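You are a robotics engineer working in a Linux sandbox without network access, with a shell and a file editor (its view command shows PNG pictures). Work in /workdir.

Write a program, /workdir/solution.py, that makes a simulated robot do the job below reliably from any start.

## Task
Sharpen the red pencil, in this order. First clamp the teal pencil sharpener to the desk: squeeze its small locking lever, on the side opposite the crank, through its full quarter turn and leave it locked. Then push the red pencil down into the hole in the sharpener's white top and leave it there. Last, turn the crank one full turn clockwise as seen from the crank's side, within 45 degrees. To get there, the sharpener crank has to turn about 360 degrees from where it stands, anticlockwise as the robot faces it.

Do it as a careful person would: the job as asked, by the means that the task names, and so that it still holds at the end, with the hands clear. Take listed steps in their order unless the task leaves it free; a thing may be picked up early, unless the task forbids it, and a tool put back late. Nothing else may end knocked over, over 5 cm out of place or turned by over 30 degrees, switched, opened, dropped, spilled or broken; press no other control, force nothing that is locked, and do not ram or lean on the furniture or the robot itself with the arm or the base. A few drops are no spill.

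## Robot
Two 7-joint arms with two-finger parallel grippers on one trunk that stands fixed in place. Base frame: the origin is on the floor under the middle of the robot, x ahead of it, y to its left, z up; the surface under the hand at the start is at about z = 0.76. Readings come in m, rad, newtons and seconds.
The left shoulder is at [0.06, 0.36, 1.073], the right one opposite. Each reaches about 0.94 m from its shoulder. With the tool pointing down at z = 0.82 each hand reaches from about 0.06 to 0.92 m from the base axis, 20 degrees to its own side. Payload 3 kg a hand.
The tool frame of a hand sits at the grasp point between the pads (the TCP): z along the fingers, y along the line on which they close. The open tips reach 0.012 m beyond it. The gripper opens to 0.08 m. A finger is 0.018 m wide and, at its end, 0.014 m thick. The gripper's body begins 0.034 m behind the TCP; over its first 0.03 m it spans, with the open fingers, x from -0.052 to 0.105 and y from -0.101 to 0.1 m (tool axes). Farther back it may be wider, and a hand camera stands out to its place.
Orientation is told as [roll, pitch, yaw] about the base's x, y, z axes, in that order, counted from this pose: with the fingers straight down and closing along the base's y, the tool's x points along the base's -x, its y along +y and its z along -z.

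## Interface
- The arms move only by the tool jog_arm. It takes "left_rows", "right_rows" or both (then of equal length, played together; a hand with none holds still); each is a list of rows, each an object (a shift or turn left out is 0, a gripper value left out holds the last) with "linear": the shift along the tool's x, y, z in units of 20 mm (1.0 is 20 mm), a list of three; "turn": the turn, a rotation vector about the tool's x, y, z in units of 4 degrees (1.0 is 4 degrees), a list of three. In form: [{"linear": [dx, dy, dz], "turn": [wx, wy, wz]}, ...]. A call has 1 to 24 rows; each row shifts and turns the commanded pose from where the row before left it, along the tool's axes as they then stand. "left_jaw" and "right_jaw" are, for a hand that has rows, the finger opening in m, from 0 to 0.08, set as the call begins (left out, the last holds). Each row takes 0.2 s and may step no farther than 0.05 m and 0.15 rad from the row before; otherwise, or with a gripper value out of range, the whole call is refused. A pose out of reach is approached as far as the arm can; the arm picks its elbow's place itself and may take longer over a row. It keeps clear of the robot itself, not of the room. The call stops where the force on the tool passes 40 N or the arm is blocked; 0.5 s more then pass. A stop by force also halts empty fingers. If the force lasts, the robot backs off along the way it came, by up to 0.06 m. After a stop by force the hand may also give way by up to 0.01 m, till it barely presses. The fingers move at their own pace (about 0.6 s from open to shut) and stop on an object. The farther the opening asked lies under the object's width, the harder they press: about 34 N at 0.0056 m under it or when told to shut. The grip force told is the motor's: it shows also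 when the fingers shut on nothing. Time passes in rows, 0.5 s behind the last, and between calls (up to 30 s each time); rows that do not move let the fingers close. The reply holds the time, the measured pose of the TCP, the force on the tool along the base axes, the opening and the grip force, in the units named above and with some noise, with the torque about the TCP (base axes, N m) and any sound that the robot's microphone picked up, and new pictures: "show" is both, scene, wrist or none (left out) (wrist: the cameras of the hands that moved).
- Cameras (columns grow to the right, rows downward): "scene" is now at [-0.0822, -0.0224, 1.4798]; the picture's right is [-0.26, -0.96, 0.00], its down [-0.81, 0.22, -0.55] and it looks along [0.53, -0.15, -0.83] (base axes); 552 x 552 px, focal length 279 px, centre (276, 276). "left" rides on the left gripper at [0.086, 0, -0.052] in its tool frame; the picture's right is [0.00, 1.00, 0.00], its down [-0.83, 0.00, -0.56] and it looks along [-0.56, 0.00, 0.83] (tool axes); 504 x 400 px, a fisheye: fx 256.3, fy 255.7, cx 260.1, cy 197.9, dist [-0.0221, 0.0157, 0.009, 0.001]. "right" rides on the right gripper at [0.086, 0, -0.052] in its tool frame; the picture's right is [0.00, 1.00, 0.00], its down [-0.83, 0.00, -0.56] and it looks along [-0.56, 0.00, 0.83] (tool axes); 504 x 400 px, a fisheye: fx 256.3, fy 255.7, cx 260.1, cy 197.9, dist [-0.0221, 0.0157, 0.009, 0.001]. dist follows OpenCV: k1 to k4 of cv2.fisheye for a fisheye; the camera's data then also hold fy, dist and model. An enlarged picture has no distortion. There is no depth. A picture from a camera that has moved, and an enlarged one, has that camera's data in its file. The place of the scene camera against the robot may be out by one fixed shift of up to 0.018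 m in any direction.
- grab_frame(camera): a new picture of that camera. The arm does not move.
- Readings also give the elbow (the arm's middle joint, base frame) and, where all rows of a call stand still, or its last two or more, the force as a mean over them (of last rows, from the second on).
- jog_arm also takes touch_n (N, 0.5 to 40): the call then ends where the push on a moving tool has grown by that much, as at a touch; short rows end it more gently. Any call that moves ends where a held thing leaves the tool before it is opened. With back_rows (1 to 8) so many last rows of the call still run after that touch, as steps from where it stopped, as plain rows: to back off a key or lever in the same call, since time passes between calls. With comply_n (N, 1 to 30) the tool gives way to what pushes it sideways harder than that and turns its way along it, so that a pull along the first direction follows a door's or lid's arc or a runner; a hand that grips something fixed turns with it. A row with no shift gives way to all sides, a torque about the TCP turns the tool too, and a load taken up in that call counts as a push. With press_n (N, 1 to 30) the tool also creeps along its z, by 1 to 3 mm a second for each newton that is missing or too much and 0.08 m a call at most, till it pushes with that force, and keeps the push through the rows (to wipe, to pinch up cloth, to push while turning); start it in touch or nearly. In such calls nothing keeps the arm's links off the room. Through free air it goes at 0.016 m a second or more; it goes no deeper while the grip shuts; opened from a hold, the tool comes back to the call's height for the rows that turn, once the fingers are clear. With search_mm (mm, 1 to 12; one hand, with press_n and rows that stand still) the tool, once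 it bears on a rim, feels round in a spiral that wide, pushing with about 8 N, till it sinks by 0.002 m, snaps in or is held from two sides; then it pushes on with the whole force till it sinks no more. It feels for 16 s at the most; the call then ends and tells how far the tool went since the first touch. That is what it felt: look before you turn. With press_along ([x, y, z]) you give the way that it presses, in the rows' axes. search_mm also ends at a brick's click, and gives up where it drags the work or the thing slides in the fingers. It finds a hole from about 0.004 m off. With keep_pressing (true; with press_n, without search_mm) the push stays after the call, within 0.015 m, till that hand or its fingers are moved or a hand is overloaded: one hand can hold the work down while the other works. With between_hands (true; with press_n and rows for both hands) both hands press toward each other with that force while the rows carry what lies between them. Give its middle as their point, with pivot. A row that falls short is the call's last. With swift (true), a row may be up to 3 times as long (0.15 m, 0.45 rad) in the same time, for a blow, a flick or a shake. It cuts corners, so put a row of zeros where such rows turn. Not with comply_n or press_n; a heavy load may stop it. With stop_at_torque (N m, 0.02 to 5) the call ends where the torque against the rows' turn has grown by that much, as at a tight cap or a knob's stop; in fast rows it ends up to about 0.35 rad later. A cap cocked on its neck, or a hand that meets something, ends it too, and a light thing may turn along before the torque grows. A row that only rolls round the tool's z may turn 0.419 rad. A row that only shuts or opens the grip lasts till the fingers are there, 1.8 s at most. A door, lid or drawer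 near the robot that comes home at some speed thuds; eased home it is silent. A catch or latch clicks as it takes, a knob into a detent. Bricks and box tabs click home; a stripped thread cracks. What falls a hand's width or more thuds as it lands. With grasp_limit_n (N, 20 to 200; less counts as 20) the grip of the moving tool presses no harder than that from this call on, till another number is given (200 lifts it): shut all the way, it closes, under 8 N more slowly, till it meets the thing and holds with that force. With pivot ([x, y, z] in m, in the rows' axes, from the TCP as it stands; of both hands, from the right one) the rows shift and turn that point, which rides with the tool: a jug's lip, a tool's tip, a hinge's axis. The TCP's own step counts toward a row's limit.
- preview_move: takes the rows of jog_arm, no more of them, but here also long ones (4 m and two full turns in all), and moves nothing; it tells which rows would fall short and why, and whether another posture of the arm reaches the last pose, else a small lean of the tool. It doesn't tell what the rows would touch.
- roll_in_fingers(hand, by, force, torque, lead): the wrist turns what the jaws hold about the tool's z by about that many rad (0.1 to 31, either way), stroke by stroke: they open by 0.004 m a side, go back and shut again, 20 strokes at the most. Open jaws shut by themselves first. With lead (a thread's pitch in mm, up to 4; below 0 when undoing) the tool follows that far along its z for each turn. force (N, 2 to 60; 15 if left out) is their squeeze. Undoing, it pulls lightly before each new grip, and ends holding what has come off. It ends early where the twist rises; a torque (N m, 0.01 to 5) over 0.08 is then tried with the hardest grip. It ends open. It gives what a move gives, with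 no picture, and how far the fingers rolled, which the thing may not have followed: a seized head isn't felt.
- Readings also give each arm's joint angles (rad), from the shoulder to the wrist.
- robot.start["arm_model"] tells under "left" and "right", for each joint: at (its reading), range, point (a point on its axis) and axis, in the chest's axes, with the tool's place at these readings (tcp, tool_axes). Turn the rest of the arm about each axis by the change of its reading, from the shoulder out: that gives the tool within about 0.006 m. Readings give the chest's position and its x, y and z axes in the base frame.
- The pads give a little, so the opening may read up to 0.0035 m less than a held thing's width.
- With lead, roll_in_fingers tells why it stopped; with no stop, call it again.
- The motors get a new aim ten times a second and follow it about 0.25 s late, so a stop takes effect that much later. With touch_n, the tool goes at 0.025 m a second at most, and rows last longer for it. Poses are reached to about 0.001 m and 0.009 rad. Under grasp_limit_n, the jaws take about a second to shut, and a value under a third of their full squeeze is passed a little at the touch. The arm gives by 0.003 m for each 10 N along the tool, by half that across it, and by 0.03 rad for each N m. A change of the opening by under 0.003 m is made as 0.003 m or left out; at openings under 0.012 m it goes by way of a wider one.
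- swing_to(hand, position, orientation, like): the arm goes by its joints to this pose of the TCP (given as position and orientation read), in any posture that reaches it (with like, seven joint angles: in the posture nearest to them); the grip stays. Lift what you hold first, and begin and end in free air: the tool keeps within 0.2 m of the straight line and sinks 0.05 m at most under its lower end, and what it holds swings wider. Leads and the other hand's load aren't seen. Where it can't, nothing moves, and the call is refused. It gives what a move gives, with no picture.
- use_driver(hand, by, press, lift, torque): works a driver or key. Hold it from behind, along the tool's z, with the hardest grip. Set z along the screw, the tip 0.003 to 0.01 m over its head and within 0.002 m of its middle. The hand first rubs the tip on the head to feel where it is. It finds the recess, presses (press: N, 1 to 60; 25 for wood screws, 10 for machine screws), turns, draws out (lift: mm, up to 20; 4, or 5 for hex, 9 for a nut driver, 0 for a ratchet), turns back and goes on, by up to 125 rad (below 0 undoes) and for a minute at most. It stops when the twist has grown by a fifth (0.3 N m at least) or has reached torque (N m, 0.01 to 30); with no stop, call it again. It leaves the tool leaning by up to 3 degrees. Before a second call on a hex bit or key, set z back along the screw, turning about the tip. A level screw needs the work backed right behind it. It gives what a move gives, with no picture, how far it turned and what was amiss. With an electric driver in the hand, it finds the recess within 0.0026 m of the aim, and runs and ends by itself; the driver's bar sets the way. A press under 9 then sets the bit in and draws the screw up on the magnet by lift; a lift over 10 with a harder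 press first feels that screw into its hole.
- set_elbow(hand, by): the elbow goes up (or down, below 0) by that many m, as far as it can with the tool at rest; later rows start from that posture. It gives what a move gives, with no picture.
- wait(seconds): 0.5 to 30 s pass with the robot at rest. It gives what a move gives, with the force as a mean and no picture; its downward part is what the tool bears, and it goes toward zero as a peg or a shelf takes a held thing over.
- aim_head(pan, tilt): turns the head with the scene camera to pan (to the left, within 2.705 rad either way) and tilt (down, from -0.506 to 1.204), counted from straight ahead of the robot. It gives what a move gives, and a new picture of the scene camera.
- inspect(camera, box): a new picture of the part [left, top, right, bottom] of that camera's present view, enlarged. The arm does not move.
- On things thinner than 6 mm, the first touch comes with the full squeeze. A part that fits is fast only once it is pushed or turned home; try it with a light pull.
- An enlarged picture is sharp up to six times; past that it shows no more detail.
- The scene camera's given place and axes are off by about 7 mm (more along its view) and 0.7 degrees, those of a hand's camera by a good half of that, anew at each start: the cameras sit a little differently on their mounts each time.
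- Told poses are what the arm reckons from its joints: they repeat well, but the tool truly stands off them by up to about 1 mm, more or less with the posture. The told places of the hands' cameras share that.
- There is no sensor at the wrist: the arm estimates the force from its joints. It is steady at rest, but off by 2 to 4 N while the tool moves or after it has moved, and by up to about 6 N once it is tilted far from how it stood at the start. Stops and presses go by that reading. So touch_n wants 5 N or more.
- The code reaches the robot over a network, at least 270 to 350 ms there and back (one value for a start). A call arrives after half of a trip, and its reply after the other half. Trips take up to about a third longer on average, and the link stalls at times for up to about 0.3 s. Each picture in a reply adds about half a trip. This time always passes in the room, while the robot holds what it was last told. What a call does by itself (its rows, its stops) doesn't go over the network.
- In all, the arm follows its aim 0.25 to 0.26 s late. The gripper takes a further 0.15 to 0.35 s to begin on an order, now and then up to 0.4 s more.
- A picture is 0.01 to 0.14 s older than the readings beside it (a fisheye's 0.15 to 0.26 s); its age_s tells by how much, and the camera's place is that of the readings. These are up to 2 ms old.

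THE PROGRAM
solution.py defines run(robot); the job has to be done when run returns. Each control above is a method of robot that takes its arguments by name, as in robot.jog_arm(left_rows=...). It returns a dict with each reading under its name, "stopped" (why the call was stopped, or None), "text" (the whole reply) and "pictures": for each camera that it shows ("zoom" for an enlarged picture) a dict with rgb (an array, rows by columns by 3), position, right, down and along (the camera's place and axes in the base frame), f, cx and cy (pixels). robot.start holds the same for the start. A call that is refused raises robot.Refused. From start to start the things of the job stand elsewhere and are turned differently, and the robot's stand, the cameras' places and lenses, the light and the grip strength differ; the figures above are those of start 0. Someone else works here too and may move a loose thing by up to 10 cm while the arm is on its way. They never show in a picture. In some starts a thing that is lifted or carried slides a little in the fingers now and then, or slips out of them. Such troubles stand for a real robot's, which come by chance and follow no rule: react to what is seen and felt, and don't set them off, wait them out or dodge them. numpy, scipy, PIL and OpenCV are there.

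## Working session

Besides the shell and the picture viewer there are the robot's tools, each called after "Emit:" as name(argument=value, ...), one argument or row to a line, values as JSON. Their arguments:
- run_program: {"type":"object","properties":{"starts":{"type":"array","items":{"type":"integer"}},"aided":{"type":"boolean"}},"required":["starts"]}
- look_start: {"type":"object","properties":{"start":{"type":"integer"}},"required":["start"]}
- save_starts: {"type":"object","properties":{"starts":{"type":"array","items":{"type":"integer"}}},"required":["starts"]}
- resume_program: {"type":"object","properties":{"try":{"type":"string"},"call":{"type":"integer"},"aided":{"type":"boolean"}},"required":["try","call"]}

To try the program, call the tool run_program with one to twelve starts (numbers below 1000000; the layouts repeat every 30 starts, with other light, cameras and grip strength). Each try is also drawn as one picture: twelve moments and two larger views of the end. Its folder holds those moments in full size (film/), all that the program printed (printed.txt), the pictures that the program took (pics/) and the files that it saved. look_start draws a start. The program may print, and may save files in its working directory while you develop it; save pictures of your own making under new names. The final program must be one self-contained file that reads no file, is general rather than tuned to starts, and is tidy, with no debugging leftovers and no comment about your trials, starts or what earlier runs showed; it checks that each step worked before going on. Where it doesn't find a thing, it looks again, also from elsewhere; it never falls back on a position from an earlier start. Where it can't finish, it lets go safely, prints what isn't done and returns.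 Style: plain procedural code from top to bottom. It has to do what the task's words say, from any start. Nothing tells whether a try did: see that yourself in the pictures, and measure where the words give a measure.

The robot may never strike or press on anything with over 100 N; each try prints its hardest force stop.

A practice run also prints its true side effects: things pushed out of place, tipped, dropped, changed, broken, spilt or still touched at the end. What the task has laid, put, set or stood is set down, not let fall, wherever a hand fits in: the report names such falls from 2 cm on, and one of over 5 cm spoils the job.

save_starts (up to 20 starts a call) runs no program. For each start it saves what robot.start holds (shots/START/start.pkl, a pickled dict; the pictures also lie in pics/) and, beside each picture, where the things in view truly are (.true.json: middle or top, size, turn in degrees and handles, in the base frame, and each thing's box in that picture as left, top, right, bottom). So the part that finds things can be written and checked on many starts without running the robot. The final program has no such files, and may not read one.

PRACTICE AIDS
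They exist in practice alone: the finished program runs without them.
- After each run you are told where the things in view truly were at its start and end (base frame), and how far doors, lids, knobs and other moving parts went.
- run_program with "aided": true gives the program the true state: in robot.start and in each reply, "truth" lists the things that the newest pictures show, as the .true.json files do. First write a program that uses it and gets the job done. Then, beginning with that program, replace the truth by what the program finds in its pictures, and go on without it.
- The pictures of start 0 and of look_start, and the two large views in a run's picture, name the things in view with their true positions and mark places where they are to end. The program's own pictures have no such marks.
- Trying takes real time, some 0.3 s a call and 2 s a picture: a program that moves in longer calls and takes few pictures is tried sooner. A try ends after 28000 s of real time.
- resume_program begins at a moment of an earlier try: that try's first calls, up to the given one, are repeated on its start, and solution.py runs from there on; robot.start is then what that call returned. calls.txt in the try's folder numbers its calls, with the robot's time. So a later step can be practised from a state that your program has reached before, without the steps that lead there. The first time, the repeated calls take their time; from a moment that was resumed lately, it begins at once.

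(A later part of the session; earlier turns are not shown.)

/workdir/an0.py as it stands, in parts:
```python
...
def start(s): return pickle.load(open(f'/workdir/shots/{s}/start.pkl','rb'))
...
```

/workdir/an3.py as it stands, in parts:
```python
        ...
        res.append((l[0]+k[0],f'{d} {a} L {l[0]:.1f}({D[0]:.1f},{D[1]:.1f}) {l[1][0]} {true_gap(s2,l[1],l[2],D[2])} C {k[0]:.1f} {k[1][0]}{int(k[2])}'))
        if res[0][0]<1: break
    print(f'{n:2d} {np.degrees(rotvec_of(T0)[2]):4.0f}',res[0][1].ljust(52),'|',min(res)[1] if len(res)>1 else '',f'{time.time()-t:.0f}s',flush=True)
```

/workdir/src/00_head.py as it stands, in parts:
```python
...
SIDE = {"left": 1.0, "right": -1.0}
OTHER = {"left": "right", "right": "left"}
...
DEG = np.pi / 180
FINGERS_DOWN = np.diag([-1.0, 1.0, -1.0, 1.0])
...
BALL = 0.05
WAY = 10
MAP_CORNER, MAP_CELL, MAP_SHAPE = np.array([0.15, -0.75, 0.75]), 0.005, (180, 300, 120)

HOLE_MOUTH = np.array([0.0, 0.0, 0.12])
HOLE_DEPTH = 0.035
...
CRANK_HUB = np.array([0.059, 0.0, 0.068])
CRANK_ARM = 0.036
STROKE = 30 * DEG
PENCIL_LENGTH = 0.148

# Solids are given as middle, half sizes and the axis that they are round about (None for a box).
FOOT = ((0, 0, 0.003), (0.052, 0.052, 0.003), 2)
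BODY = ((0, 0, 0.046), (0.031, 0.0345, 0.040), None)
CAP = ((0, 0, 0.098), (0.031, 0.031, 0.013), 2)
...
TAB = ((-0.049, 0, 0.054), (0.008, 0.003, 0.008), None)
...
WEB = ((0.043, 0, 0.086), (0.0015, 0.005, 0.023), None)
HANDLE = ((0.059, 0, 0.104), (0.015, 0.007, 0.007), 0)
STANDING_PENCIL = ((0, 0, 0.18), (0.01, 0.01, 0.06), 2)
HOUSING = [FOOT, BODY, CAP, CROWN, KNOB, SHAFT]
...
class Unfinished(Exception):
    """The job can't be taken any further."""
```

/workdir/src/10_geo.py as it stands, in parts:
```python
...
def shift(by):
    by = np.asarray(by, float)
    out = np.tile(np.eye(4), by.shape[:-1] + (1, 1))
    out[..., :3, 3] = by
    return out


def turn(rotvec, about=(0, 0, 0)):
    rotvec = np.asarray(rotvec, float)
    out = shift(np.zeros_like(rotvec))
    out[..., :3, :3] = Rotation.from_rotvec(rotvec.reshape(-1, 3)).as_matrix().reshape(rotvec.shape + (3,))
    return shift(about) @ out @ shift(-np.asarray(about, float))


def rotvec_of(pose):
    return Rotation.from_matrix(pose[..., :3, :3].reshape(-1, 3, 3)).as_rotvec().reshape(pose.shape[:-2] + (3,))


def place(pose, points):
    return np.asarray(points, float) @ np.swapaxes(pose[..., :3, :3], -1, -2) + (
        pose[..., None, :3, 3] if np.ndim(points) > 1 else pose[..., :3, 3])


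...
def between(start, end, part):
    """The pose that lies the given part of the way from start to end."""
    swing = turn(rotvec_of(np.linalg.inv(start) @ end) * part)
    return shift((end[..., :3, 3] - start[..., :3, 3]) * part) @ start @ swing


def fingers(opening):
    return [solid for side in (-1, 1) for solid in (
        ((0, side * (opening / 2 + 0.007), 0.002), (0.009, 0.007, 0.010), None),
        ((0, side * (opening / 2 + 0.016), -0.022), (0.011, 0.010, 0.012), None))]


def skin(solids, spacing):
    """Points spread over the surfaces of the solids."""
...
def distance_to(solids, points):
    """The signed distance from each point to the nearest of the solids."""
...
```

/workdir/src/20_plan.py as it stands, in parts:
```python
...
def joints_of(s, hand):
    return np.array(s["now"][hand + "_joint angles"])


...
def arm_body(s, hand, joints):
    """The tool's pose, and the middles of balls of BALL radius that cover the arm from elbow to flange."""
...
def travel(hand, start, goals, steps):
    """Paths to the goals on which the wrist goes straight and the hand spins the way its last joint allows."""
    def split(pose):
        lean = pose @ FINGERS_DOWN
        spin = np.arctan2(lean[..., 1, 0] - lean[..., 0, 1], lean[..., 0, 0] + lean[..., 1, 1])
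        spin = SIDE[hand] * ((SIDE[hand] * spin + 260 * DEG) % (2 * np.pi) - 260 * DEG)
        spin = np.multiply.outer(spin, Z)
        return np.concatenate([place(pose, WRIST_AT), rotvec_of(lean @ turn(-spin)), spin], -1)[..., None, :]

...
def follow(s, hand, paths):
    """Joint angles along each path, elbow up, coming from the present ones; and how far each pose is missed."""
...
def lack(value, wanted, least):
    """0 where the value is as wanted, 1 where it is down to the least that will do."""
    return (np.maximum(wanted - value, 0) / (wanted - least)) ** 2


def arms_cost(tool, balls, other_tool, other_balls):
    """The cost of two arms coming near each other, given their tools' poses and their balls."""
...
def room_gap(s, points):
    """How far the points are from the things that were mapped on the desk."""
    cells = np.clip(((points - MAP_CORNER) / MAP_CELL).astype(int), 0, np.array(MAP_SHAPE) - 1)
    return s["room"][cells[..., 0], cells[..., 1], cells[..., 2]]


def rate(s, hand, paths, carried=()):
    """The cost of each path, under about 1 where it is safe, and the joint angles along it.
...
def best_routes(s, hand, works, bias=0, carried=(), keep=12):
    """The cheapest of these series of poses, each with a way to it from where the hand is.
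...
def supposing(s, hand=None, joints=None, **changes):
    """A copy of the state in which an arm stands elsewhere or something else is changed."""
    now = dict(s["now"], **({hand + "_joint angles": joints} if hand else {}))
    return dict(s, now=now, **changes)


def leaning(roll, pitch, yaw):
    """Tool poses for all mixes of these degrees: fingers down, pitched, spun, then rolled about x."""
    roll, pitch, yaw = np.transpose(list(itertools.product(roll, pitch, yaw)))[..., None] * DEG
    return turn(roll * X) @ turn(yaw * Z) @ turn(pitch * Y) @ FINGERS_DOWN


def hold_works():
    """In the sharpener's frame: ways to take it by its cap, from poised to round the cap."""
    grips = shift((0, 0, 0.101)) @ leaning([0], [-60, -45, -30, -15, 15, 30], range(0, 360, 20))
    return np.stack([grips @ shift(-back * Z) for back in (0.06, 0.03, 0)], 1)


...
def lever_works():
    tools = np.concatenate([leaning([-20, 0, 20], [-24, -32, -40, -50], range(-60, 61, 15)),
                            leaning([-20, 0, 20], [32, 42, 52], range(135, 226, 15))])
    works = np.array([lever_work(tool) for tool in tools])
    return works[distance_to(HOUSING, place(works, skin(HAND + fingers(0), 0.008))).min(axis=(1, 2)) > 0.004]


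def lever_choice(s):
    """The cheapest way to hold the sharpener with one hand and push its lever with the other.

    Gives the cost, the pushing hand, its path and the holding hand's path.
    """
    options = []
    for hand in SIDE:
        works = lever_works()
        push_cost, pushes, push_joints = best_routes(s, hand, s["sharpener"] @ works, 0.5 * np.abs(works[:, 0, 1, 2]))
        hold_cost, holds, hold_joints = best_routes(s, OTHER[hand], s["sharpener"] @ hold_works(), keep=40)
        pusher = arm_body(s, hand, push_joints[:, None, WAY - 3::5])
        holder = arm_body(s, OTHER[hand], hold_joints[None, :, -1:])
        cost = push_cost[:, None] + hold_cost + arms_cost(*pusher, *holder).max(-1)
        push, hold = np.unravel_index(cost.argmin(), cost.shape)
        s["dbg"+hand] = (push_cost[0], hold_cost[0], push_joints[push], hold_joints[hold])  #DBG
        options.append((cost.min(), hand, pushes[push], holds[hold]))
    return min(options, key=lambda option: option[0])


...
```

```bash
cd /workdir; sed -i 's/if res\[0\]\[0\]<1: break/if res[0][0]<1.5: break/' an3.py; export OMP_NUM_THREADS=1; (python an3.py "range(0,15)" > o1.txt 2>&1 &) ; timeout 570 python an3.py "range(15,30)" > o2.txt 2>&1; cat o1.txt o2.txt
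```

```text
73
 0  -19 (0, 0) 0 L 2.6(0.1,0.0) l stamp 163 C 6.4 r0         | (-0.04, 0) 22 L 2.5(0.2,0.0) l stamp 92 C 1.9 r0 37s
 1 -169 (0, 0) 0 L 14.4(8.4,0.0) r lamp -36 C 0.1 r0         | (-0.028, 0.028) 22 L 1.5(0.5,0.0) l timer 43 C 0.1 r0 40s
 2   83 (0, 0) 0 L 1.2(0.2,0.0) r timer 49 C 0.2 l1          |  4s
 3   46 (0, 0) 0 L 1.6(0.1,0.0) r timer 79 C 0.2 l0          | (-0.028, 0.028) 22 L 1.3(0.1,0.0) r timer 48 C 0.1 l0 40s
 4  -90 (0, 0) 0 L 0.8(0.1,0.0) l books 93 C 0.1 r0          |  4s
 5 -146 (0, 0) 0 L 0.7(0.1,0.0) l lamp 36 C 0.1 r0           |  3s
 6   27 (0, 0) 0 L 0.9(0.1,0.0) r timer 122 C 2.5 l0         | (-0.028, 0.028) 22 L 0.7(0.1,0.0) r timer 123 C 0.3 l0 44s
 7 -155 (0, 0) 0 L 0.7(0.1,0.0) l lamp 54 C 0.1 r0           |  4s
 8  -81 (0, 0) 0 L 1.0(0.1,0.0) l lamp 82 C 5.3 r1           | (-0.028, 0.028) -22 L 1.2(0.0,0.0) l lamp 109 C 0.9 r1 40s
 9 -160 (0, 0) 0 L 1.8(0.5,0.0) l lamp 47 C 0.1 r0           | (-0.028, 0.028) 22 L 0.7(0.1,0.0) l lamp 54 C 0.1 r0 40s
10  -90 (0, 0) 0 L 0.9(0.0,0.0) l lamp 112 C 0.1 r0          |  5s
11 -105 (0, 0) 0 L 0.8(0.0,0.0) l lamp 51 C 1.1 r0           | (-0.028, 0.028) -22 L 0.8(0.0,0.0) l lamp 46 C 0.1 r0 37s
12 -144 (0, 0) 0 L 0.7(0.0,0.0) l lamp 60 C 0.1 r0           |  4s
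13  175 (0, 0) 0 L 4.9(1.7,0.0) l lamp 45 C 0.1 l0           | (-0.028, 0.028) 22 L 0.9(0.1,0.0) l lamp 55 C 0.1 r0 40s
14  163 (0, 0) 0 L 6.0(5.2,0.0) r lamp 0 C 0.1 l0            | (-0.028, 0.028) 22 L 1.1(0.4,0.0) l lamp 36 C 0.1 r0 38s
73
15  -20 (0, 0) 0 L 1.8(0.6,0.0) r books 139 C 0.7 l0         | (-0.028, 0.028) 0 L 1.2(0.4,0.1) l books 119 C 0.2 l0 39s
16  103 (0, 0) 0 L 1.3(0.1,0.0) r lamp 44 C 0.1 l0           |  4s
17 -173 (0, 0) 0 L 1.7(0.5,0.0) l lamp 27 C 0.1 r0           | (-0.028, 0.028) 22 L 0.7(0.1,0.0) l lamp 63 C 0.1 r0 42s
18  -67 (0, 0) 0 L 1.4(0.1,0.0) l lamp 94 C 1.1 r1           | (-0.04, 0) -22 L 1.7(0.1,0.0) l lamp 102 C 0.1 r0 38s
19  -22 (0, 0) 0 L 2.2(0.2,0.0) l books 110 C 1.3 l0         | (-0.04, 0) 0 L 1.4(0.3,0.1) l books 105 C 0.3 l0 37s
20 -147 (0, 0) 0 L 0.9(0.3,0.0) l lamp 47 C 0.1 r0           |  4s
21 -177 (0, 0) 0 L 3.5(1.6,0.0) l lamp 31 C 0.1 r0           | (-0.028, -0.028) 22 L 0.8(0.1,0.0) l lamp 36 C 0.1 r0 46s
22 -132 (0, 0) 0 L 1.4(0.1,0.0) l lamp 64 C 0.1 r0           | (-0.028, 0.028) -22 L 0.7(0.1,0.0) l lamp 40 C 0.2 r0 39s
23 -125 (0, 0) 0 L 0.6(0.0,0.0) l lamp 50 C 0.1 r0           |  4s
24  116 (0, 0) 0 L 2.0(0.5,0.0) r timer 54 C 0.1 l0          | (-0.04, 0) 0 L 1.0(0.1,0.0) r timer 38 C 0.1 l0 41s
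25   36 (0, 0) 0 L 1.1(0.1,0.0) r timer 53 C 1.8 l0          | (-0.028, 0.028) 22 L 1.0(0.1,0.0) r timer 45 C 0.2 l1 41s
26   48 (0, 0) 0 L 1.0(0.2,0.0) r timer 39 C 0.4 l0          |  4s
27  -41 (0, 0) 0 L 1.9(0.3,0.0) l flowers 177 C 2.9 r1       | (-0.028, 0.028) -22 L 1.7(0.2,0.0) l books 156 C 0.3 r1 43s
28 -105 (0, 0) 0 L 0.8(0.0,0.0) l lamp 89 C 0.2 r0           |  4s
29   -1 (0, 0) 0 L 2.1(0.1,0.0) r timer 150 C 4.2 l0         | (-0.04, 0) 22 L 1.5(0.2,0.0) r timer 108 C 1.0 l0 37s
```

```bash
cd /workdir; python - <<'EOF'
import json,pickle
for t in json.load(open('shots/4/pics/000_scene.true.json'))['things']:
    if 'sharp' in t['name'] or 'pencil' in t['name'] or 'lever' in t['name']: print(t)
st=pickle.load(open('shots/4/start.pkl','rb')); print(st.keys()); print({k:v for k,v in st['pictures']['left'].items() if k!='rgb'}); print(st['arm_model']['left']['range'])
for n in range(0,30,3):
    st=pickle.load(open(f'shots/{n}/start.pkl','rb')); print(n,st['left_position'],st['right_position'],st['head pan, tilt'],st['chest position'])
EOF
cat runs/008_start4/calls.txt | tail -12 | cut -c1-250
```

```text
{'name': 'suction lever', 'centre': [0.6, 0.195, 0.803], 'handles': [[0.6, 0.199, 0.814]], 'moves': 'turns', 'axis': [0.0, -1.0, 0.0], 'pivot': [0.6, 0.181, 0.782], 'now': 0.0, 'shut_open': [0.0, 90.0]}
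{'name': 'coloured pencil', 'centre': [0.423, 0.178, 0.763], 'size': [0.148, 0.008, 0.007], 'yaw': 107.0, 'tilt': 0, 'foot_top_z': [0.76, 0.767], 'box': [273, 321, 316, 327]}
{'name': 'sharpener hole', 'top': [0.6, 0.15, 0.845], 'size': [0.01, 0.01], 'yaw': 0.0}
{'name': 'sharpener crank', 'centre': [0.6, 0.098, 0.851], 'handles': [[0.6, 0.086, 0.864]], 'moves': 'turns', 'axis': [0.0, 1.0, 0.0], 'pivot': [0.6, 0.118, 0.828], 'now': 0.0, 'shut_open': [0.0, 360.0], 'box': [328, 273, 343, 284]}
{'name': 'pencil sharpener', 'centre': [0.6, 0.15, 0.82], 'size': [0.104, 0.104, 0.12], 'yaw': 0.0, 'tilt': 0, 'foot_top_z': [0.76, 0.88], 'box': [304, 264, 331, 302]}
dict_keys(['stopped', 'text', 'time_s', 'left_position', 'left_orientation', 'left_contact_force', 'left_ft_torque', 'left_grip_width', 'left_grasp_force', 'left_joint angles', 'left_elbow', 'right_position', 'right_orientation', 'right_contact_force', 'right_ft_torque', 'right_grip_width', 'right_grasp_force', 'right_joint angles', 'right_elbow', 'chest position', 'chest axes', 'head pan, tilt', 'pictures', 'arm_model'])
{'position': array([0.3937, 0.3899, 1.1467]), 'right': array([0.0014, 1.    , 0.0018]), 'down': array([ 0.8264, -0.0022,  0.5631]), 'along': array([ 5.631e-01,  7.000e-04, -8.264e-01]), 'f': 256.3, 'cx': 260.1, 'cy': 197.9, 'fy': 255.7, 'dist': array([-0.0221,  0.0157,  0.009 ,  0.001 ]), 'model': 'fisheye', 'age_s': 0.184}
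[[-2.86234, 2.86234], [-1.72788, 1.72788], [-2.86234, 2.86234], [0.10472, 3.03687], [-2.86234, 2.86234], [-0.57596, 3.12414], [-3.64774, 2.07694]]
0 [0.5229, 0.1564, 1.057] [0.5603, -0.3435, 1.0693] [-0.267, 0.988] [0.0002, -0.0, 1.0728]
3 [0.5339, 0.1545, 1.1642] [0.4691, -0.2522, 1.1467] [0.077, 0.714] [0.0, -0.0002, 1.0729]
6 [0.5051, 0.2433, 1.1542] [0.5134, -0.2504, 1.1445] [0.202, 0.902] [0.0001, 0.0001, 1.0731]
9 [0.4522, 0.2732, 1.1425] [0.5171, -0.1318, 1.0632] [0.031, 1.004] [-0.0, 0.0, 1.0729]
12 [0.5895, 0.3272, 1.1298] [0.5667, -0.1276, 1.067] [-0.271, 0.986] [0.0001, -0.0001, 1.0731]
15 [0.5795, 0.273, 1.0629] [0.6286, -0.1475, 1.108] [-0.01, 0.88] [-0.0001, -0.0, 1.0731]
18 [0.4903, 0.2051, 1.1609] [0.5394, -0.26, 1.1394] [0.155, 0.887] [0.0001, 0.0002, 1.073]
21 [0.5841, 0.3696, 1.1193] [0.5106, -0.1204, 1.1386] [0.068, 0.803] [0.0001, 0.0001, 1.0731]
24 [0.5479, 0.243, 1.1264] [0.5536, -0.2133, 1.1119] [-0.225, 0.946] [-0.0002, 0.0, 1.0729]
27 [0.5418, 0.1676, 1.1411] [0.5263, -0.2915, 1.081] [0.195, 0.981] [0.0002, 0.0001, 1.073]
59 107.5 s jog_arm
60 108.8 s wait
61 109.2 s grab_frame
62 110.5 s jog_arm
63 111.9 s wait
64 112.3 s grab_frame
65 113.8 s jog_arm
66 115.2 s wait
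67 115.6 s grab_frame
68 117.3 s jog_arm
69 118.7 s wait
70 119.1 s grab_frame
```

```bash
cd /workdir; python an0.py | tr '\n' ';'; echo; python - <<'EOF'
import json,cv2,numpy as np
T={}
for c in ['scene','left','right']:
    for t in json.load(open(f'shots/0/pics/000_{c}.true.json'))['things']: T[t['name']+str(t.get('centre'))]=t
for t in T.values(): print(t['name'],t.get('centre'),t.get('size'),t.get('yaw'))
ims=[cv2.resize(cv2.imread(f'shots/{n}/pics/000_scene.png')[120:400,130:410],(560,560),interpolation=cv2.INTER_CUBIC) for n in (1,14,8)]
cv2.imwrite('v/a.png',np.hstack(ims))
EOF
```

```text
0 [ 0.617 -0.072] [0. 0.] -19;1 [ 0.636 -0.126] [0. 0.] -169;2 [0.637 0.039] [0.   0.05] 83;3 [0.608 0.037] [ 0.05 -0.05] 46;4 [0.6 0.1] [0.   0.05] -90;5 [0.609 0.013] [0. 0.] -146;6 [0.631 0.11 ] [ 0.05 -0.05] 27;7 [0.594 0.058] [0. 0.] -155;8 [ 0.623 -0.091] [0.   0.05] -81;9 [ 0.635 -0.007] [0.   0.05] -160;10 [0.633 0.079] [0.05 0.  ] -90;11 [ 0.618 -0.072] [0.   0.05] -105;12 [0.59  0.085] [0. 0.] -144;13 [0.603 0.029] [ 0.   -0.05] 175;14 [0.625 0.016] [0. 0.] 163;15 [0.606 0.076] [0.   0.05] -20;16 [0.596 0.044] [ 0.   -0.05] 103;17 [0.61  0.052] [0. 0.] -173;18 [0.639 0.045] [ 0.   -0.05] -67;19 [0.636 0.113] [0.   0.05] -22;20 [0.607 0.041] [ 0.05 -0.05] -147;21 [0.643 0.109] [0. 0.] -177;22 [ 0.605 -0.009] [ 0.   -0.05] -132;23 [0.627 0.02 ] [0.   0.05] -125;24 [0.636 0.102] [ 0.  -0.1] 116;25 [0.629 0.005] [0.05 0.  ] 36;26 [0.634 0.038] [0. 0.] 48;27 [ 0.603 -0.009] [0.05 0.  ] -41;28 [0.636 0.044] [0. 0.] -105;29 [0.649 0.038] [0. 0.] -1;
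suction lever [0.575, -0.057, 0.803] None None
coloured pencil [0.407, 0.075, 0.763] [0.148, 0.008, 0.007] -155.0
sharpener hole None [0.01, 0.01] 71.0
sharpener crank [0.666, -0.089, 0.851] None None
reading record card [0.56, -0.345, 0.76] [0.127, 0.076, 0.0] -90.0
rubber stamp [0.67, -0.27, 0.799] [0.062, 0.032, 0.078] -78.0
scribbled card [0.6, 0.26, 0.76] None None
notepad [0.56, -0.49, 0.764] [0.127, 0.076, 0.009] -88.0
pencil sharpener [0.617, -0.072, 0.82] [0.104, 0.104, 0.12] 71.0
coloured pencil [0.45, -0.451, 0.763] [0.148, 0.008, 0.007] 90.0
ink pad [0.734, -0.37, 0.767] [0.072, 0.11, 0.014] 0.0
coin [0.68, -0.46, 0.761] [0.024, 0.024, 0.002] 0.0
music box lid [0.699, -0.6, 0.85] None None
dial [0.74, -0.16, 0.808] None None
shavings tray [0.613, -0.082, 0.789] [0.078, 0.052, 0.035] 71.0
coin [0.72, -0.485, 0.761] [0.024, 0.024, 0.002] 30.0
```

View /workdir/v/a.png

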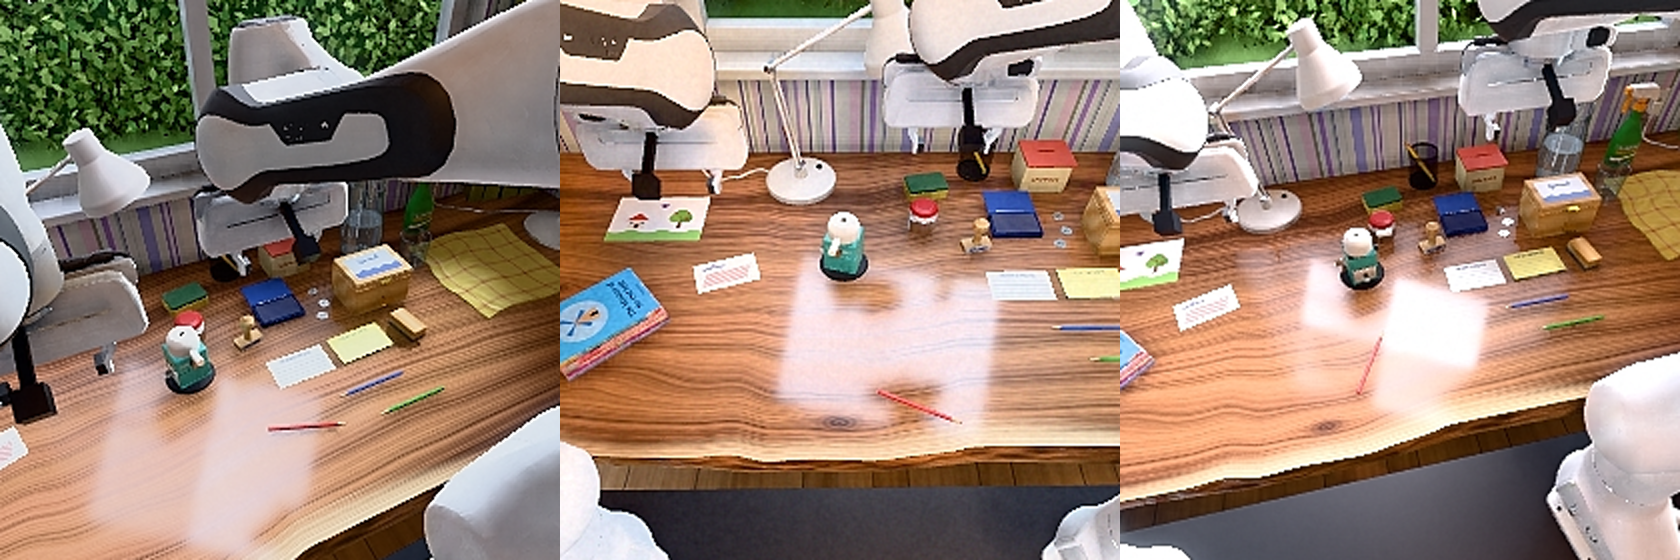

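```bash
cd /workdir; cat > src/30_move.py <<'EOF'
# ---------------------------------------------------------------- moving

def call(s, control, **arguments):
    reply = getattr(s["robot"], control)(**arguments)
    s["now"] = {**s["now"], **reply}
    return reply


def tool_pose(s, hand):
    pose = shift(s["now"][hand + "_position"])
    pose[:3, :3] = Rotation.from_euler("xyz", s["now"][hand + "_orientation"]).as_matrix()
    return pose @ FINGERS_DOWN


def grip_width(s, hand):
    return s["now"][hand + "_grip_width"]


def jog(s, hand, path, pace=SLOW, jaw=None, **options):
    """Plays the path, whose first pose stands for the hand's present aim. False if the arm was stopped."""
    rows = []
    for start, end in zip(path[:-1], path[1:]):
        step = np.linalg.inv(start) @ end
        count = 1 + int(max(np.linalg.norm(step[:3, 3]) / pace[0], np.linalg.norm(rotvec_of(step)) / pace[1]))
        for k in range(count):
            row = np.linalg.inv(between(start, end, k / count)) @ between(start, end, (k + 1) / count)
            rows.append({"linear": (row[:3, 3] / 0.02).tolist(), "turn": (rotvec_of(row) / (4 * DEG)).tolist()})
    if jaw is not None:
        options[hand + "_jaw"] = jaw
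    for first in range(0, len(rows), 24):
        if call(s, "jog_arm", **{hand + "_rows": rows[first:first + 24]}, **options)["stopped"]:
            dbg(s, "stopped", hand, s["now"]["stopped"], s["now"][hand + "_contact_force"])  #DBG
            return False
    return True


def go(s, hand, poses, pace=SLOW, jaw=None, **options):
    """Takes the hand through these poses in free air."""
    if not jog(s, hand, [tool_pose(s, hand), *poses], pace, jaw, **options):
        raise Unfinished(f"the {hand} arm was stopped on its way: {s['now']['stopped']}")


def stand(s, hand, rows, jaw=None, **options):
    """Rows without motion, to work the fingers or to press."""
    return jog(s, hand, [np.eye(4)] * (rows + 1), jaw=jaw, **options)


def press_down(s, hand, force, rows, **options):
    return stand(s, hand, rows, press_n=force, press_along=(-tool_pose(s, hand)[2, :3]).tolist(), **options)


def park(s, hand, jaw=None):
    """Takes the hand from free air to its resting place and puts the elbow back up."""
    rest = shift(PARK[hand]) @ FINGERS_DOWN
    go(s, hand, travel(hand, tool_pose(s, hand), rest, 8), FAST, jaw)
    if abs(joints_of(s, hand)[2]) > 0.35:
        like = follow(s, hand, np.array([[rest] * 3]))[0][0, -1]
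        dbg(s, "swing", hand, joints_of(s, hand), like)  #DBG
        call(s, "swing_to", hand=hand, position=list(PARK[hand]), orientation=[0, 0, 0], like=like.tolist())


def arrive(s, hand, route, jaw=None):
    """Goes along a route's way and on to the first pose of its work."""
    go(s, hand, route[:WAY - 2], FAST, jaw)
    go(s, hand, route[WAY - 2:WAY + 1], MEDIUM)
    dbg(s, "arrived", hand, joints_of(s, hand), (tool_pose(s, hand) - route[WAY])[:3, 3] * 1000)  #DBG


def leave(s, hand, route):
    """Goes back along a route from the first pose of its work, and to rest."""
    go(s, hand, route[WAY - 3:WAY + 1][::-1], MEDIUM)
    park(s, hand)


EOF
cat > src/60_job.py <<'EOF'
# ---------------------------------------------------------------- clamping the sharpener

def roomy_place(s):
    """Where the sharpener should stand for both hands to have room: as it is, or a few centimetres off."""
    def cost_at(pose):
        there = supposing(s, sharpener=pose)
        crowded = lack(room_gap(s, place(pose, skin(s["solids"], 0.02))).min(), 0.04, 0.02)
        return lever_choice(there)[0] + crank_choice(there)[0] + crowded

    here = s["sharpener"]
    options = [(cost_at(here) - 1.5, here)]
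    if options[0][0] > 1.5:
        for way, spin in itertools.product((135, 180, 225), (-22, 0, 22)):
            there = shift(0.038 * place(turn(way * DEG * Z), X)) @ here @ turn(spin * DEG * Z)
            options.append((cost_at(there), there))
    dbg(s, "places", np.array([option[0] for option in options]))  #DBG
    return min(options, key=lambda option: option[0])[1]


def take_cap(s, hand, route):
    """Grips the sharpener by its cap. False, with the hand back at rest, if it was no longer there."""
    arrive(s, hand, route, 0.08)
    if sharpener_stayed(s, hand):
        go(s, hand, route[WAY + 1:])
        stand(s, hand, 6, jaw=0, grasp_limit_n=200)
        dbg(s, "cap", grip_width(s, hand))  #DBG
        if abs(grip_width(s, hand) - 2 * CAP[1][0]) < 0.005:
            return True
        stand(s, hand, 5, jaw=0.08)
    leave(s, hand, route)
    return False


def move_sharpener(s, goal):
    """Lifts the sharpener just clear of the desk and stands it at the goal."""
    works = hold_works()
    options = []
    for hand in SIDE:
        at_goal = rate(supposing(s, sharpener=goal), hand, goal @ works, fingers(0.08))[0]
        costs, routes, _ = best_routes(s, hand, s["sharpener"] @ works, at_goal, fingers(0.08))
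        options.append((costs[0], hand, routes[0]))
    _, hand, route = min(options, key=lambda option: option[0])
    if not take_cap(s, hand, route):
        return False
    change = goal @ np.linalg.inv(s["sharpener"])
    lift = shift(0.004 * Z)
    jog(s, hand, [route[-1], lift @ route[-1], lift @ change @ route[-1], change @ route[-1]], CREEP)
    stand(s, hand, 5, jaw=0.08)
    leave(s, hand, change @ route)
    s["sharpener"] = goal
    return True


def push_lever(s):
    """One hand presses the sharpener onto the desk while the other pushes the lever over."""
    cost, pusher, hold = lever_choice(s)
    holder = OTHER[pusher]
    dbg(s, "lever", cost, pusher, describe(s, hold[-1]))  #DBG
    if not take_cap(s, holder, hold):
        return
    press_down(s, holder, 12, 8, keep_pressing=True)
    costs, routes, joints = lever_routes(s, pusher)
    route = routes[0]
    dbg(s, "push", costs[0], why(s), describe(s, route[-1]), joints[0, WAY])  #DBG
    arrive(s, pusher, route, 0)
    go(s, pusher, route[WAY + 1:WAY + 2])
    if jog(s, pusher, route[WAY + 1:], CREEP):
        dbg(s, "pushed", s["now"][pusher + "_contact_force"], truths(s))  #DBG
        press_down(s, pusher, 24, 8)
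        dbg(s, "pressed", s["now"][pusher + "_contact_force"], (tool_pose(s, pusher) - route[-1])[:3, 3] * 1000, truths(s))  #DBG
    go(s, pusher, [shift(0.015 * Z) @ tool_pose(s, pusher)])
    leave(s, pusher, route)
    stand(s, holder, 5, jaw=0.08)
    leave(s, holder, hold)


def clamp(s):
    placed = False
    for _ in range(6):
        measure_sharpener(s)
        if s["lever"] > 84 * DEG:
            return
        if not placed:
            goal = roomy_place(s)
            placed = goal is s["sharpener"]
            if not placed:
                placed = move_sharpener(s, goal)
                continue
        push_lever(s)
    raise Unfinished("the lever would not go over")


# ---------------------------------------------------------------- the pencil

def pick_pose(pencil):
    """Fingers straight down over the pencil's back half, with its point turned away from the camera."""
    return pencil @ shift((-GRIP_BACK, 0, 0)) @ FINGERS_DOWN @ shift(-PENCIL_IN_HAND[2] * Z)


def insert_routes(s, hand):
    """Ways to bring the pencil upright over the hole and push it in."""
    upright = leaning([0], [-90], range(-170, 180, 10)) @ shift(-PENCIL_IN_HAND)
    mouth = shift(place(s["sharpener"], HOLE_MOUTH))
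    works = np.stack([mouth @ shift(height * Z) @ upright for height in (0.015, -HOLE_DEPTH)], 1)
    return best_routes(s, hand, works, carried=fingers(0.008))


def pick_pencil(s):
    """Picks the pencil up. Gives the hand that holds it, or None."""
    find_pencil(s)
    options = []
    for hand in SIDE:
        works = np.array([[shift(height * Z) @ pick_pose(s["pencil"]) for height in (0.08, 0.03)]])
        costs, routes, joints = best_routes(s, hand, works)
        dbg(s, "pick", hand, costs[0], why(s), insert_routes(s, hand)[0][0], why(s))  #DBG
        options.append((costs[0] + insert_routes(s, hand)[0][0], hand, routes[0]))
    _, hand, route = min(options, key=lambda option: option[0])
    arrive(s, hand, route, 0.03)
    if pencil_stayed(s, hand):
        grip = pick_pose(s["pencil"])
        go(s, hand, [shift(0.03 * Z) @ grip], MEDIUM)
        go(s, hand, [grip])
        stand(s, hand, 6, jaw=0, grasp_limit_n=200)
        jog(s, hand, [grip, shift(0.03 * Z) @ grip])
        dbg(s, "picked", grip_width(s, hand))  #DBG
    leave(s, hand, route)
    return hand if holds_pencil(s, hand) else None


def holds_pencil(s, hand):
    return 0.004 < grip_width(s, hand) < 0.0095


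def push_pencil_in(s, hand):
    costs, routes, _ = insert_routes(s, hand)
    route = routes[0]
    dbg(s, "insert", costs[0], why(s), describe(s, route[-1]))  #DBG
    arrive(s, hand, route)
    for _ in range(3):
        point, way, hole = see_held_pencil(s, hand)
        dbg(s, "held", (point - hole) * 1000, way)  #DBG
        tool = tool_pose(s, hand)
        go(s, hand, [shift(hole + 0.008 * Z - point) @ turn(np.cross(way, -Z), point) @ tool])
    tool = tool_pose(s, hand)
    for k in range(10):
        jog(s, hand, [tool, shift(-0.005 * Z) @ tool], CREEP)
        call(s, "wait", seconds=0.5)
        dbg(s, "in", k, s["now"][hand + "_contact_force"], (tool_pose(s, hand) - tool)[:3, 3] * 1000, truths(s, "pencil"))  #DBG
    stand(s, hand, 5, jaw=0.04)
    go(s, hand, [tool_pose(s, hand) @ shift(-0.04 * Z)])
    go(s, hand, [shift(0.1 * Z) @ tool_pose(s, hand)], MEDIUM)
    park(s, hand)


def insert_pencil(s):
    hand = pick_pencil(s)
    push_pencil_in(s, hand)
    s["solids"] = s["solids"] + [STANDING_PENCIL]


# ---------------------------------------------------------------- the crank

def turn_crank(s, goal):
    """Turns the crank on to the goal, stroke by stroke, taking a new hold of the handle for each."""
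    _, hand, camera_outside = crank_choice(s)
    s["solids"] = HOUSING + [STANDING_PENCIL]
    count = int(np.ceil((goal - s["crank"]) / STROKE - 0.2))
    sweep = (goal - s["crank"]) / count
    costs, routes, _ = handle_routes(s, hand, sweep, camera_outside)
    dbg(s, "crank", hand, camera_outside, costs[0], why(s))  #DBG
    arrive(s, hand, routes[0], 0.03)
    go(s, hand, routes[0][WAY + 1:WAY + 2])
    for _ in range(count):
        stroke = next_stroke(s, hand, sweep, camera_outside)
        go(s, hand, stroke[:1], MEDIUM)
        stand(s, hand, 6, jaw=0, grasp_limit_n=20)
        width = grip_width(s, hand)
        jog(s, hand, stroke, CREEP)
        dbg(s, "stroke", describe(s, stroke[0]), why(s), width, grip_width(s, hand), s["now"][hand + "_contact_force"], truths(s))  #DBG
        stand(s, hand, 3, jaw=0.03)
        s["crank"] += sweep
    go(s, hand, [clear_of_handle(s) @ tool_pose(s, hand)])
    go(s, hand, [shift(0.08 * Z) @ tool_pose(s, hand)], MEDIUM)
    park(s, hand)


def run(robot):
    s = {"robot": robot, "now": dict(robot.start), "arms": robot.start["arm_model"], "lever": 0.0, "crank": 0.0,
         "chest": shift(robot.start["chest position"]), "solids": HOUSING + [WEB, HANDLE, TAB]}
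    s["chest"][:3, :3] = np.transpose(robot.start["chest axes"])
    try:
        survey(s)
        clamp(s)
        insert_pencil(s)
        turn_crank(s, 2 * np.pi)
    except Unfinished as problem:
        print("Not done:", problem)
EOF
python - <<'EOF'
p='/workdir/src/20_plan.py'; t=open(p).read()
a=t.index("def lever_choice"); 
t=t[:a]+'''def lever_routes(s, hand):
    works = lever_works()
    return best_routes(s, hand, s["sharpener"] @ works, 0.5 * np.abs(works[:, 0, 1, 2]))


def lever_choice(s):
    """The cheapest way to hold the sharpener with one hand and push its lever with the other.

    Gives the cost, the pushing hand and the holding hand's route.
    """
    options = []
    for hand in SIDE:
        push_costs, _, push_joints = lever_routes(s, hand)
        hold_costs, holds, hold_joints = best_routes(s, OTHER[hand], s["sharpener"] @ hold_works(), 0, fingers(0.08), 40)
        pusher = arm_body(s, hand, push_joints[:, None, WAY - 3::5])
        holder = arm_body(s, OTHER[hand], hold_joints[None, :, -1:])
        costs = push_costs[:, None] + hold_costs + arms_cost(*pusher, *holder).max(-1)
        options.append((costs.min(), hand, holds[costs.min(0).argmin()]))
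    return min(options, key=lambda option: option[0])


def stroke_works(angle, sweep, camera_outside):
    """In the sharpener's frame: ways to hold the crank's handle at this angle and go on with it by sweep.

    The handle doesn't spin, so the hand turns along as far as the handle would else roll out of the fingers.
    """
    rolls = range(-60, 61, 15)
    tools = leaning(rolls, range(30, 61, 10), [0]) if camera_outside else leaning(rolls, range(-38, 5, 7), [180])
    twist = sweep * abs(np.sin(angle + sweep / 2))
    return np.stack([shift(place(turn(-(angle + sweep * part) * X, CRANK_HUB), CRANK_HUB + (0.01, 0, CRANK_ARM)))
                     @ turn(twist * (0.5 - part) * X) @ tools @ shift(-0.003 * Z) for part in (0, 1 / 3, 2 / 3, 1)], 1)


def crank_choice(s):
    """The hand, and the way round that it is held, for which the worst stroke of the crank is cheapest."""
    s = supposing(s, solids=HOUSING + [STANDING_PENCIL])
    options = []
    for hand, camera_outside in itertools.product(SIDE, (False, True)):
        works = np.concatenate([stroke_works(k * STROKE, STROKE, camera_outside) for k in (0, 2, 4, 5, 6, 7, 9)])
        costs = rate(s, hand, s["sharpener"] @ works[:, ::3])[0].reshape(7, -1)
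        options.append((costs.min(1).max(), hand, camera_outside))
    return min(options)


def clear_of_handle(s):
    """The shift that takes open fingers off the crank's handle."""
    return shift(s["sharpener"][:3, :3] @ (0.02, 0, 0.03))


def handle_routes(s, hand, sweep, camera_outside):
    """Ways to the crank's handle for a first stroke."""
    works = s["sharpener"] @ stroke_works(s["crank"], sweep, camera_outside)
    return best_routes(s, hand, np.concatenate([clear_of_handle(s) @ works[:, :1], works], 1))


def next_stroke(s, hand, sweep, camera_outside):
    """The cheapest stroke from where the crank stands, with no more change of hold than is worth while."""
    works = s["sharpener"] @ stroke_works(s["crank"], sweep, camera_outside)
    change = np.linalg.norm(rotvec_of(np.linalg.inv(tool_pose(s, hand)) @ works[:, 0]), axis=1)
    costs = rate(s, hand, works)[0] + 0.3 * change + 10 * (change > 65 * DEG)
    s["costs"] = s["costs"][:, np.argsort(costs)]  #DBG
    return works[costs.argmin()]


'''
open(p,'w').write(t)
p='/workdir/src/00_head.py'; t=open(p).read()
t=t.replace("WAY = 10\n","""WAY = 10
PARK = {"left": (0.38, 0.31, 1.12), "right": (0.38, -0.42, 1.12)}
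CREEP, SLOW, MEDIUM, FAST = (0.004, 0.06), (0.008, 0.06), (0.02, 0.1), (0.04, 0.14)
""").replace("PENCIL_LENGTH = 0.148\n","""PENCIL_LENGTH = 0.148
GRIP_BACK = 0.035
PENCIL_IN_HAND = np.array([-GRIP_BACK - PENCIL_LENGTH / 2, 0.0, 0.009])
""")
open(p,'w').write(t)
EOF
cat > src/80_dbg.py <<'EOF'
np.set_printoptions(precision=2,suppress=True,linewidth=200)
def dbg(s,*a):
    print(f"{s['now']['time_s']:.0f}",*[f'{x:.4g}' if isinstance(x,float) else x for x in a])
def why(s):
    return ' '.join(f'{n}{c:.1f}' for n,c in zip('miss lim elb shp shpB desk deskB arm room roomB'.split(),s['costs'][:,0]) if c>0.15)
def describe(s,T):
    z=(np.linalg.inv(s['sharpener'])@T)[:3,2]; return f'z{z} yaw{np.degrees(np.arctan2(-T[0,1],T[1,1])):.0f}'
def things(s,name,fresh=True):
    if 'truth' not in s['robot'].start: return []
    if fresh: s['truth']=s['robot'].grab_frame(camera='scene')['truth']
    t=s['truth']; t=t['things'] if isinstance(t,dict) else t
    return [x for x in t if x['name']==name]
def red(s,fresh=True):
    return [t for t in things(s,'coloured pencil',fresh) if not(t['yaw']==90 and t['centre'][1]<-0.33 and t['tilt']==0)]
def truths(s,what=''):
    if what: return [(t['centre'],t['yaw'],t['tilt']) for t in red(s)]
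    return [t['now'] for k,n in enumerate(('suction lever','sharpener crank')) for t in things(s,n,k==0)]+[(t['centre'],t['yaw'],t['tilt']) for t in things(s,'pencil sharpener',False)]
EOF
cat > src/90_aided.py <<'EOF'
def seg(P,a,b):
    a=np.array(a);b=np.array(b);t=np.clip((P-a)@(b-a)/((b-a)@(b-a)),0,1);return np.linalg.norm(P-a-t[...,None]*(b-a),axis=-1)
def true_room(P):
    def cyl(x,y,r,top): return distance_to([((x,y,0.76),(r,r,top-0.76),2)],P)
    return np.minimum.reduce([cyl(.74,-.16,.032,.823),cyl(.67,-.27,.03,.838),cyl(.86,-.18,.06,.792),cyl(.9,.12,.085,.785),seg(P,(.9,.12,.78),(.912,.163,1.03))-.012,seg(P,(.912,.163,1.03),(.83,-.05,1.19))-.01,
        seg(P,(.826,-.055,1.19),(.82,-.08,1.13))-.035, distance_to([((.82,-.095,1.10),(.072,.072,.025),2)],P),cyl(.462,.468,.12,.806),cyl(.7,-.6,.09,.87),cyl(.93,-.28,.05,.95),0.96-P[...,0]])
def survey(s):
    for h in SIDE: park(s,h)
    call(s,'aim_head',pan=0,tilt=0.9)
    off=np.array(things(s,'scribbled card')[0]['centre'])-[0.6,0.26,0.76]
    G=np.stack(np.meshgrid(*[np.arange(n) for n in MAP_SHAPE],indexing='ij'),-1).astype(np.float32)*MAP_CELL+MAP_CORNER+MAP_CELL/2
    s['room']=true_room(G-off)
def measure_sharpener(s):
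    t=things(s,'pencil sharpener')[0]
    s['sharpener']=shift([*t['centre'][:2],0.76])@turn((t['yaw']-90)*DEG*Z)
    for t in things(s,'suction lever',False): s['lever']=t['now']*DEG
    dbg(s,'true',truths(s))
def sharpener_stayed(s,hand):
    t=things(s,'pencil sharpener')
    return not t or np.linalg.norm(t[0]['centre'][:2]-s['sharpener'][:2,3])<0.003
def find_pencil(s):
    t=red(s)[0]; s['pencil']=shift([*t['centre'][:2],0.764])@turn(t['yaw']*DEG*Z)
def pencil_stayed(s,hand):
    s['truth']=s['robot'].grab_frame(camera=hand)['truth']
    t=red(s,False)[0]; s['pencil']=shift([*t['centre'][:2],0.764])@turn(t['yaw']*DEG*Z); return True
def see_held_pencil(s,hand):
    T=tool_pose(s,hand); dbg(s,truths(s,'p'),place(T,PENCIL_IN_HAND+0.074*X)*1000)
    return place(T,PENCIL_IN_HAND),-T[:3,0],place(s['sharpener'],HOLE_MOUTH)
EOF
cat > build.sh <<'EOF'
#!/bin/bash
# build.sh aided | dev | final
cd /workdir/src
case $1 in
 aided) cat 00_head.py 10_geo.py 20_plan.py 30_move.py 60_job.py 80_dbg.py 90_aided.py > ../solution.py;;
 dev) cat 00_head.py 10_geo.py 20_plan.py 30_move.py 4*.py 5*.py 60_job.py 80_dbg.py $2 > ../solution.py;;
 final) cat 00_head.py 10_geo.py 20_plan.py 30_move.py 4*.py 5*.py 60_job.py | grep -v '#DBG' > ../solution.py;;
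esac
python -m py_compile ../solution.py && wc -l ../solution.py
EOF
chmod +x build.sh; ./build.sh aided
```

```text
688 ../solution.py
```

Emit:
run_program(
  starts=[4],
  aided=true,
)

```text
start 4: the program crashed; ended at 9 s after 4 calls; force stops 0; side effects: none; picture: runs/011_start4/film.png
truly, at the start (base frame, m): suction lever middle [0.6, 0.195, 0.803], turned to 0.0 degrees (shut 0.0, open 90.0); coloured pencil middle [0.423, 0.178, 0.763], turned 107.0 degrees; sharpener hole top [0.6, 0.15, 0.845], turned 0.0 degrees; sharpener crank middle [0.6, 0.098, 0.851], turned to 0.0 degrees (shut 0.0, open 360.0); the mystery of the old mill cover middle [0.462, 0.518, 0.804], turned to -0.0 degrees (shut 0.0, open 178.0); paperback book middle [0.462, 0.518, 0.799], turned -49.0 degrees; hattie and the kite cover middle [0.46, 0.516, 0.794], turned to -0.0 degrees (shut 0.0, open 178.0); paperback book middle [0.46, 0.516, 0.787], turned -49.0 degrees; paperback book middle [0.46, 0.516, 0.778], turned -49.0 degrees; puzzle club cover middle [0.459, 0.515, 0.775], turned to -0.0 degrees (shut 0.0, open 178.0); paperback book middle [0.459, 0.515, 0.772], turned -48.0 degrees; the lilac summer cover middle [0.458, 0.514, 0.769], turned to -0.0 degrees (shut 0.0, open 178.0); tied bunch of flowers middle [0.326, 0.708, 0.993], turned 0.0 degrees; paperback book middle [0.457, 0.514, 0.764], turned -49.0 degrees; scribbled card middle [0.6, 0.31, 0.76], its own corners [[0.544, 0.359, 0.76], [0.583, 0.238, 0.76], [0.656, 0.261, 0.76], [0.617, 0.382, 0.76]], 100% lying open; pencil sharpener middle [0.6, 0.15, 0.82], turned 0.0 degrees
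truly, at the end (base frame, m): suction lever middle [0.6, 0.195, 0.803], turned to 0.0 degrees (shut 0.0, open 90.0); coloured pencil middle [0.423, 0.178, 0.763], turned 107.0 degrees; sharpener hole top [0.6, 0.15, 0.845], turned 0.0 degrees; sharpener crank middle [0.6, 0.098, 0.851], turned to 0.0 degrees (shut 0.0, open 360.0); coloured pencil middle [0.38, -0.451, 0.763], turned 90.0 degrees; coloured pencil middle [0.45, -0.401, 0.763], turned 90.0 degrees; the mystery of the old mill cover middle [0.462, 0.518, 0.804], turned to -0.0 degrees (shut 0.0, open 178.0); paperback book middle [0.462, 0.518, 0.799], turned -49.0 degrees; hattie and the kite cover middle [0.46, 0.516, 0.794], turned to -0.0 degrees (shut 0.0, open 178.0); paperback book middle [0.46, 0.516, 0.787], turned -49.0 degrees; notepad middle [0.56, -0.44, 0.764], turned -88.0 degrees; pencil sharpener middle [0.6, 0.15, 0.82], turned 0.0 degrees; paperback book middle [0.46, 0.516, 0.778], turned -49.0 degrees; puzzle club cover middle [0.459, 0.515, 0.775], turned to -0.0 degrees (shut 0.0, open 178.0); felt board eraser middle [0.555, -0.56, 0.776], turned 8.0 degrees; paperback book middle [0.459, 0.515, 0.772], turned -48.0 degrees
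truly, parts that move: suction lever turns from 0 (shut) to 90 (open) degrees: 0 at the start, 0 to 0 on the way, 0 at the end; sharpener crank turns from 0 (shut) to 360 (open) degrees: 0 at the start, 0 to 0 on the way, 0 at the end; the mystery of the old mill cover turns from 0 (shut) to 178 (open) degrees: -0 at the start, -0 to -0 on the way, -0 at the end; hattie and the kite cover turns from 0 (shut) to 178 (open) degrees: -0 at the start, -0 to -0 on the way, -0 at the end; puzzle club cover turns from 0 (shut) to 178 (open) degrees: -0 at the start, -0 to -0 on the way, -0 at the end; the lilac summer cover turns from 0 (shut) to 178 (open) degrees: -0 at the start, -0 to -0 on the way, -0 at the end; dial turns from 0 (shut) to 355 (open) degrees: 0 at the start, 0 to 0 on the way, 0 at the end
Traceback (most recent call last):
  File "solution.py", line 638, in run
    survey(s)
    ~~~~~~^^^
  File "solution.py", line 670, in survey
    off=np.array(things(s,'scribbled card')[0]['centre'])-[0.6,0.26,0.76]
                 ~~~~~~~~~~~~~~~~~~~~~~~~~~^^^
IndexError: list index out of range
```

```bash
cd /workdir; python - <<'EOF'
p='/workdir/src/90_aided.py'; t=open(p).read()
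t=t.replace("""    off=np.array(things(s,'scribbled card')[0]['centre'])-[0.6,0.26,0.76]
""","""    s['truth']=s['robot'].start['truth']; c=things(s,'scribbled card',False)
    off=np.array(c[0]['centre'])-[0.6,0.26,0.76] if c else np.array(things(s,'rubber stamp',False)[0]['centre'])-[0.67,-0.27,0.799]
""")
open(p,'w').write(t)
EOF
./build.sh aided
```

```text
689 ../solution.py
```

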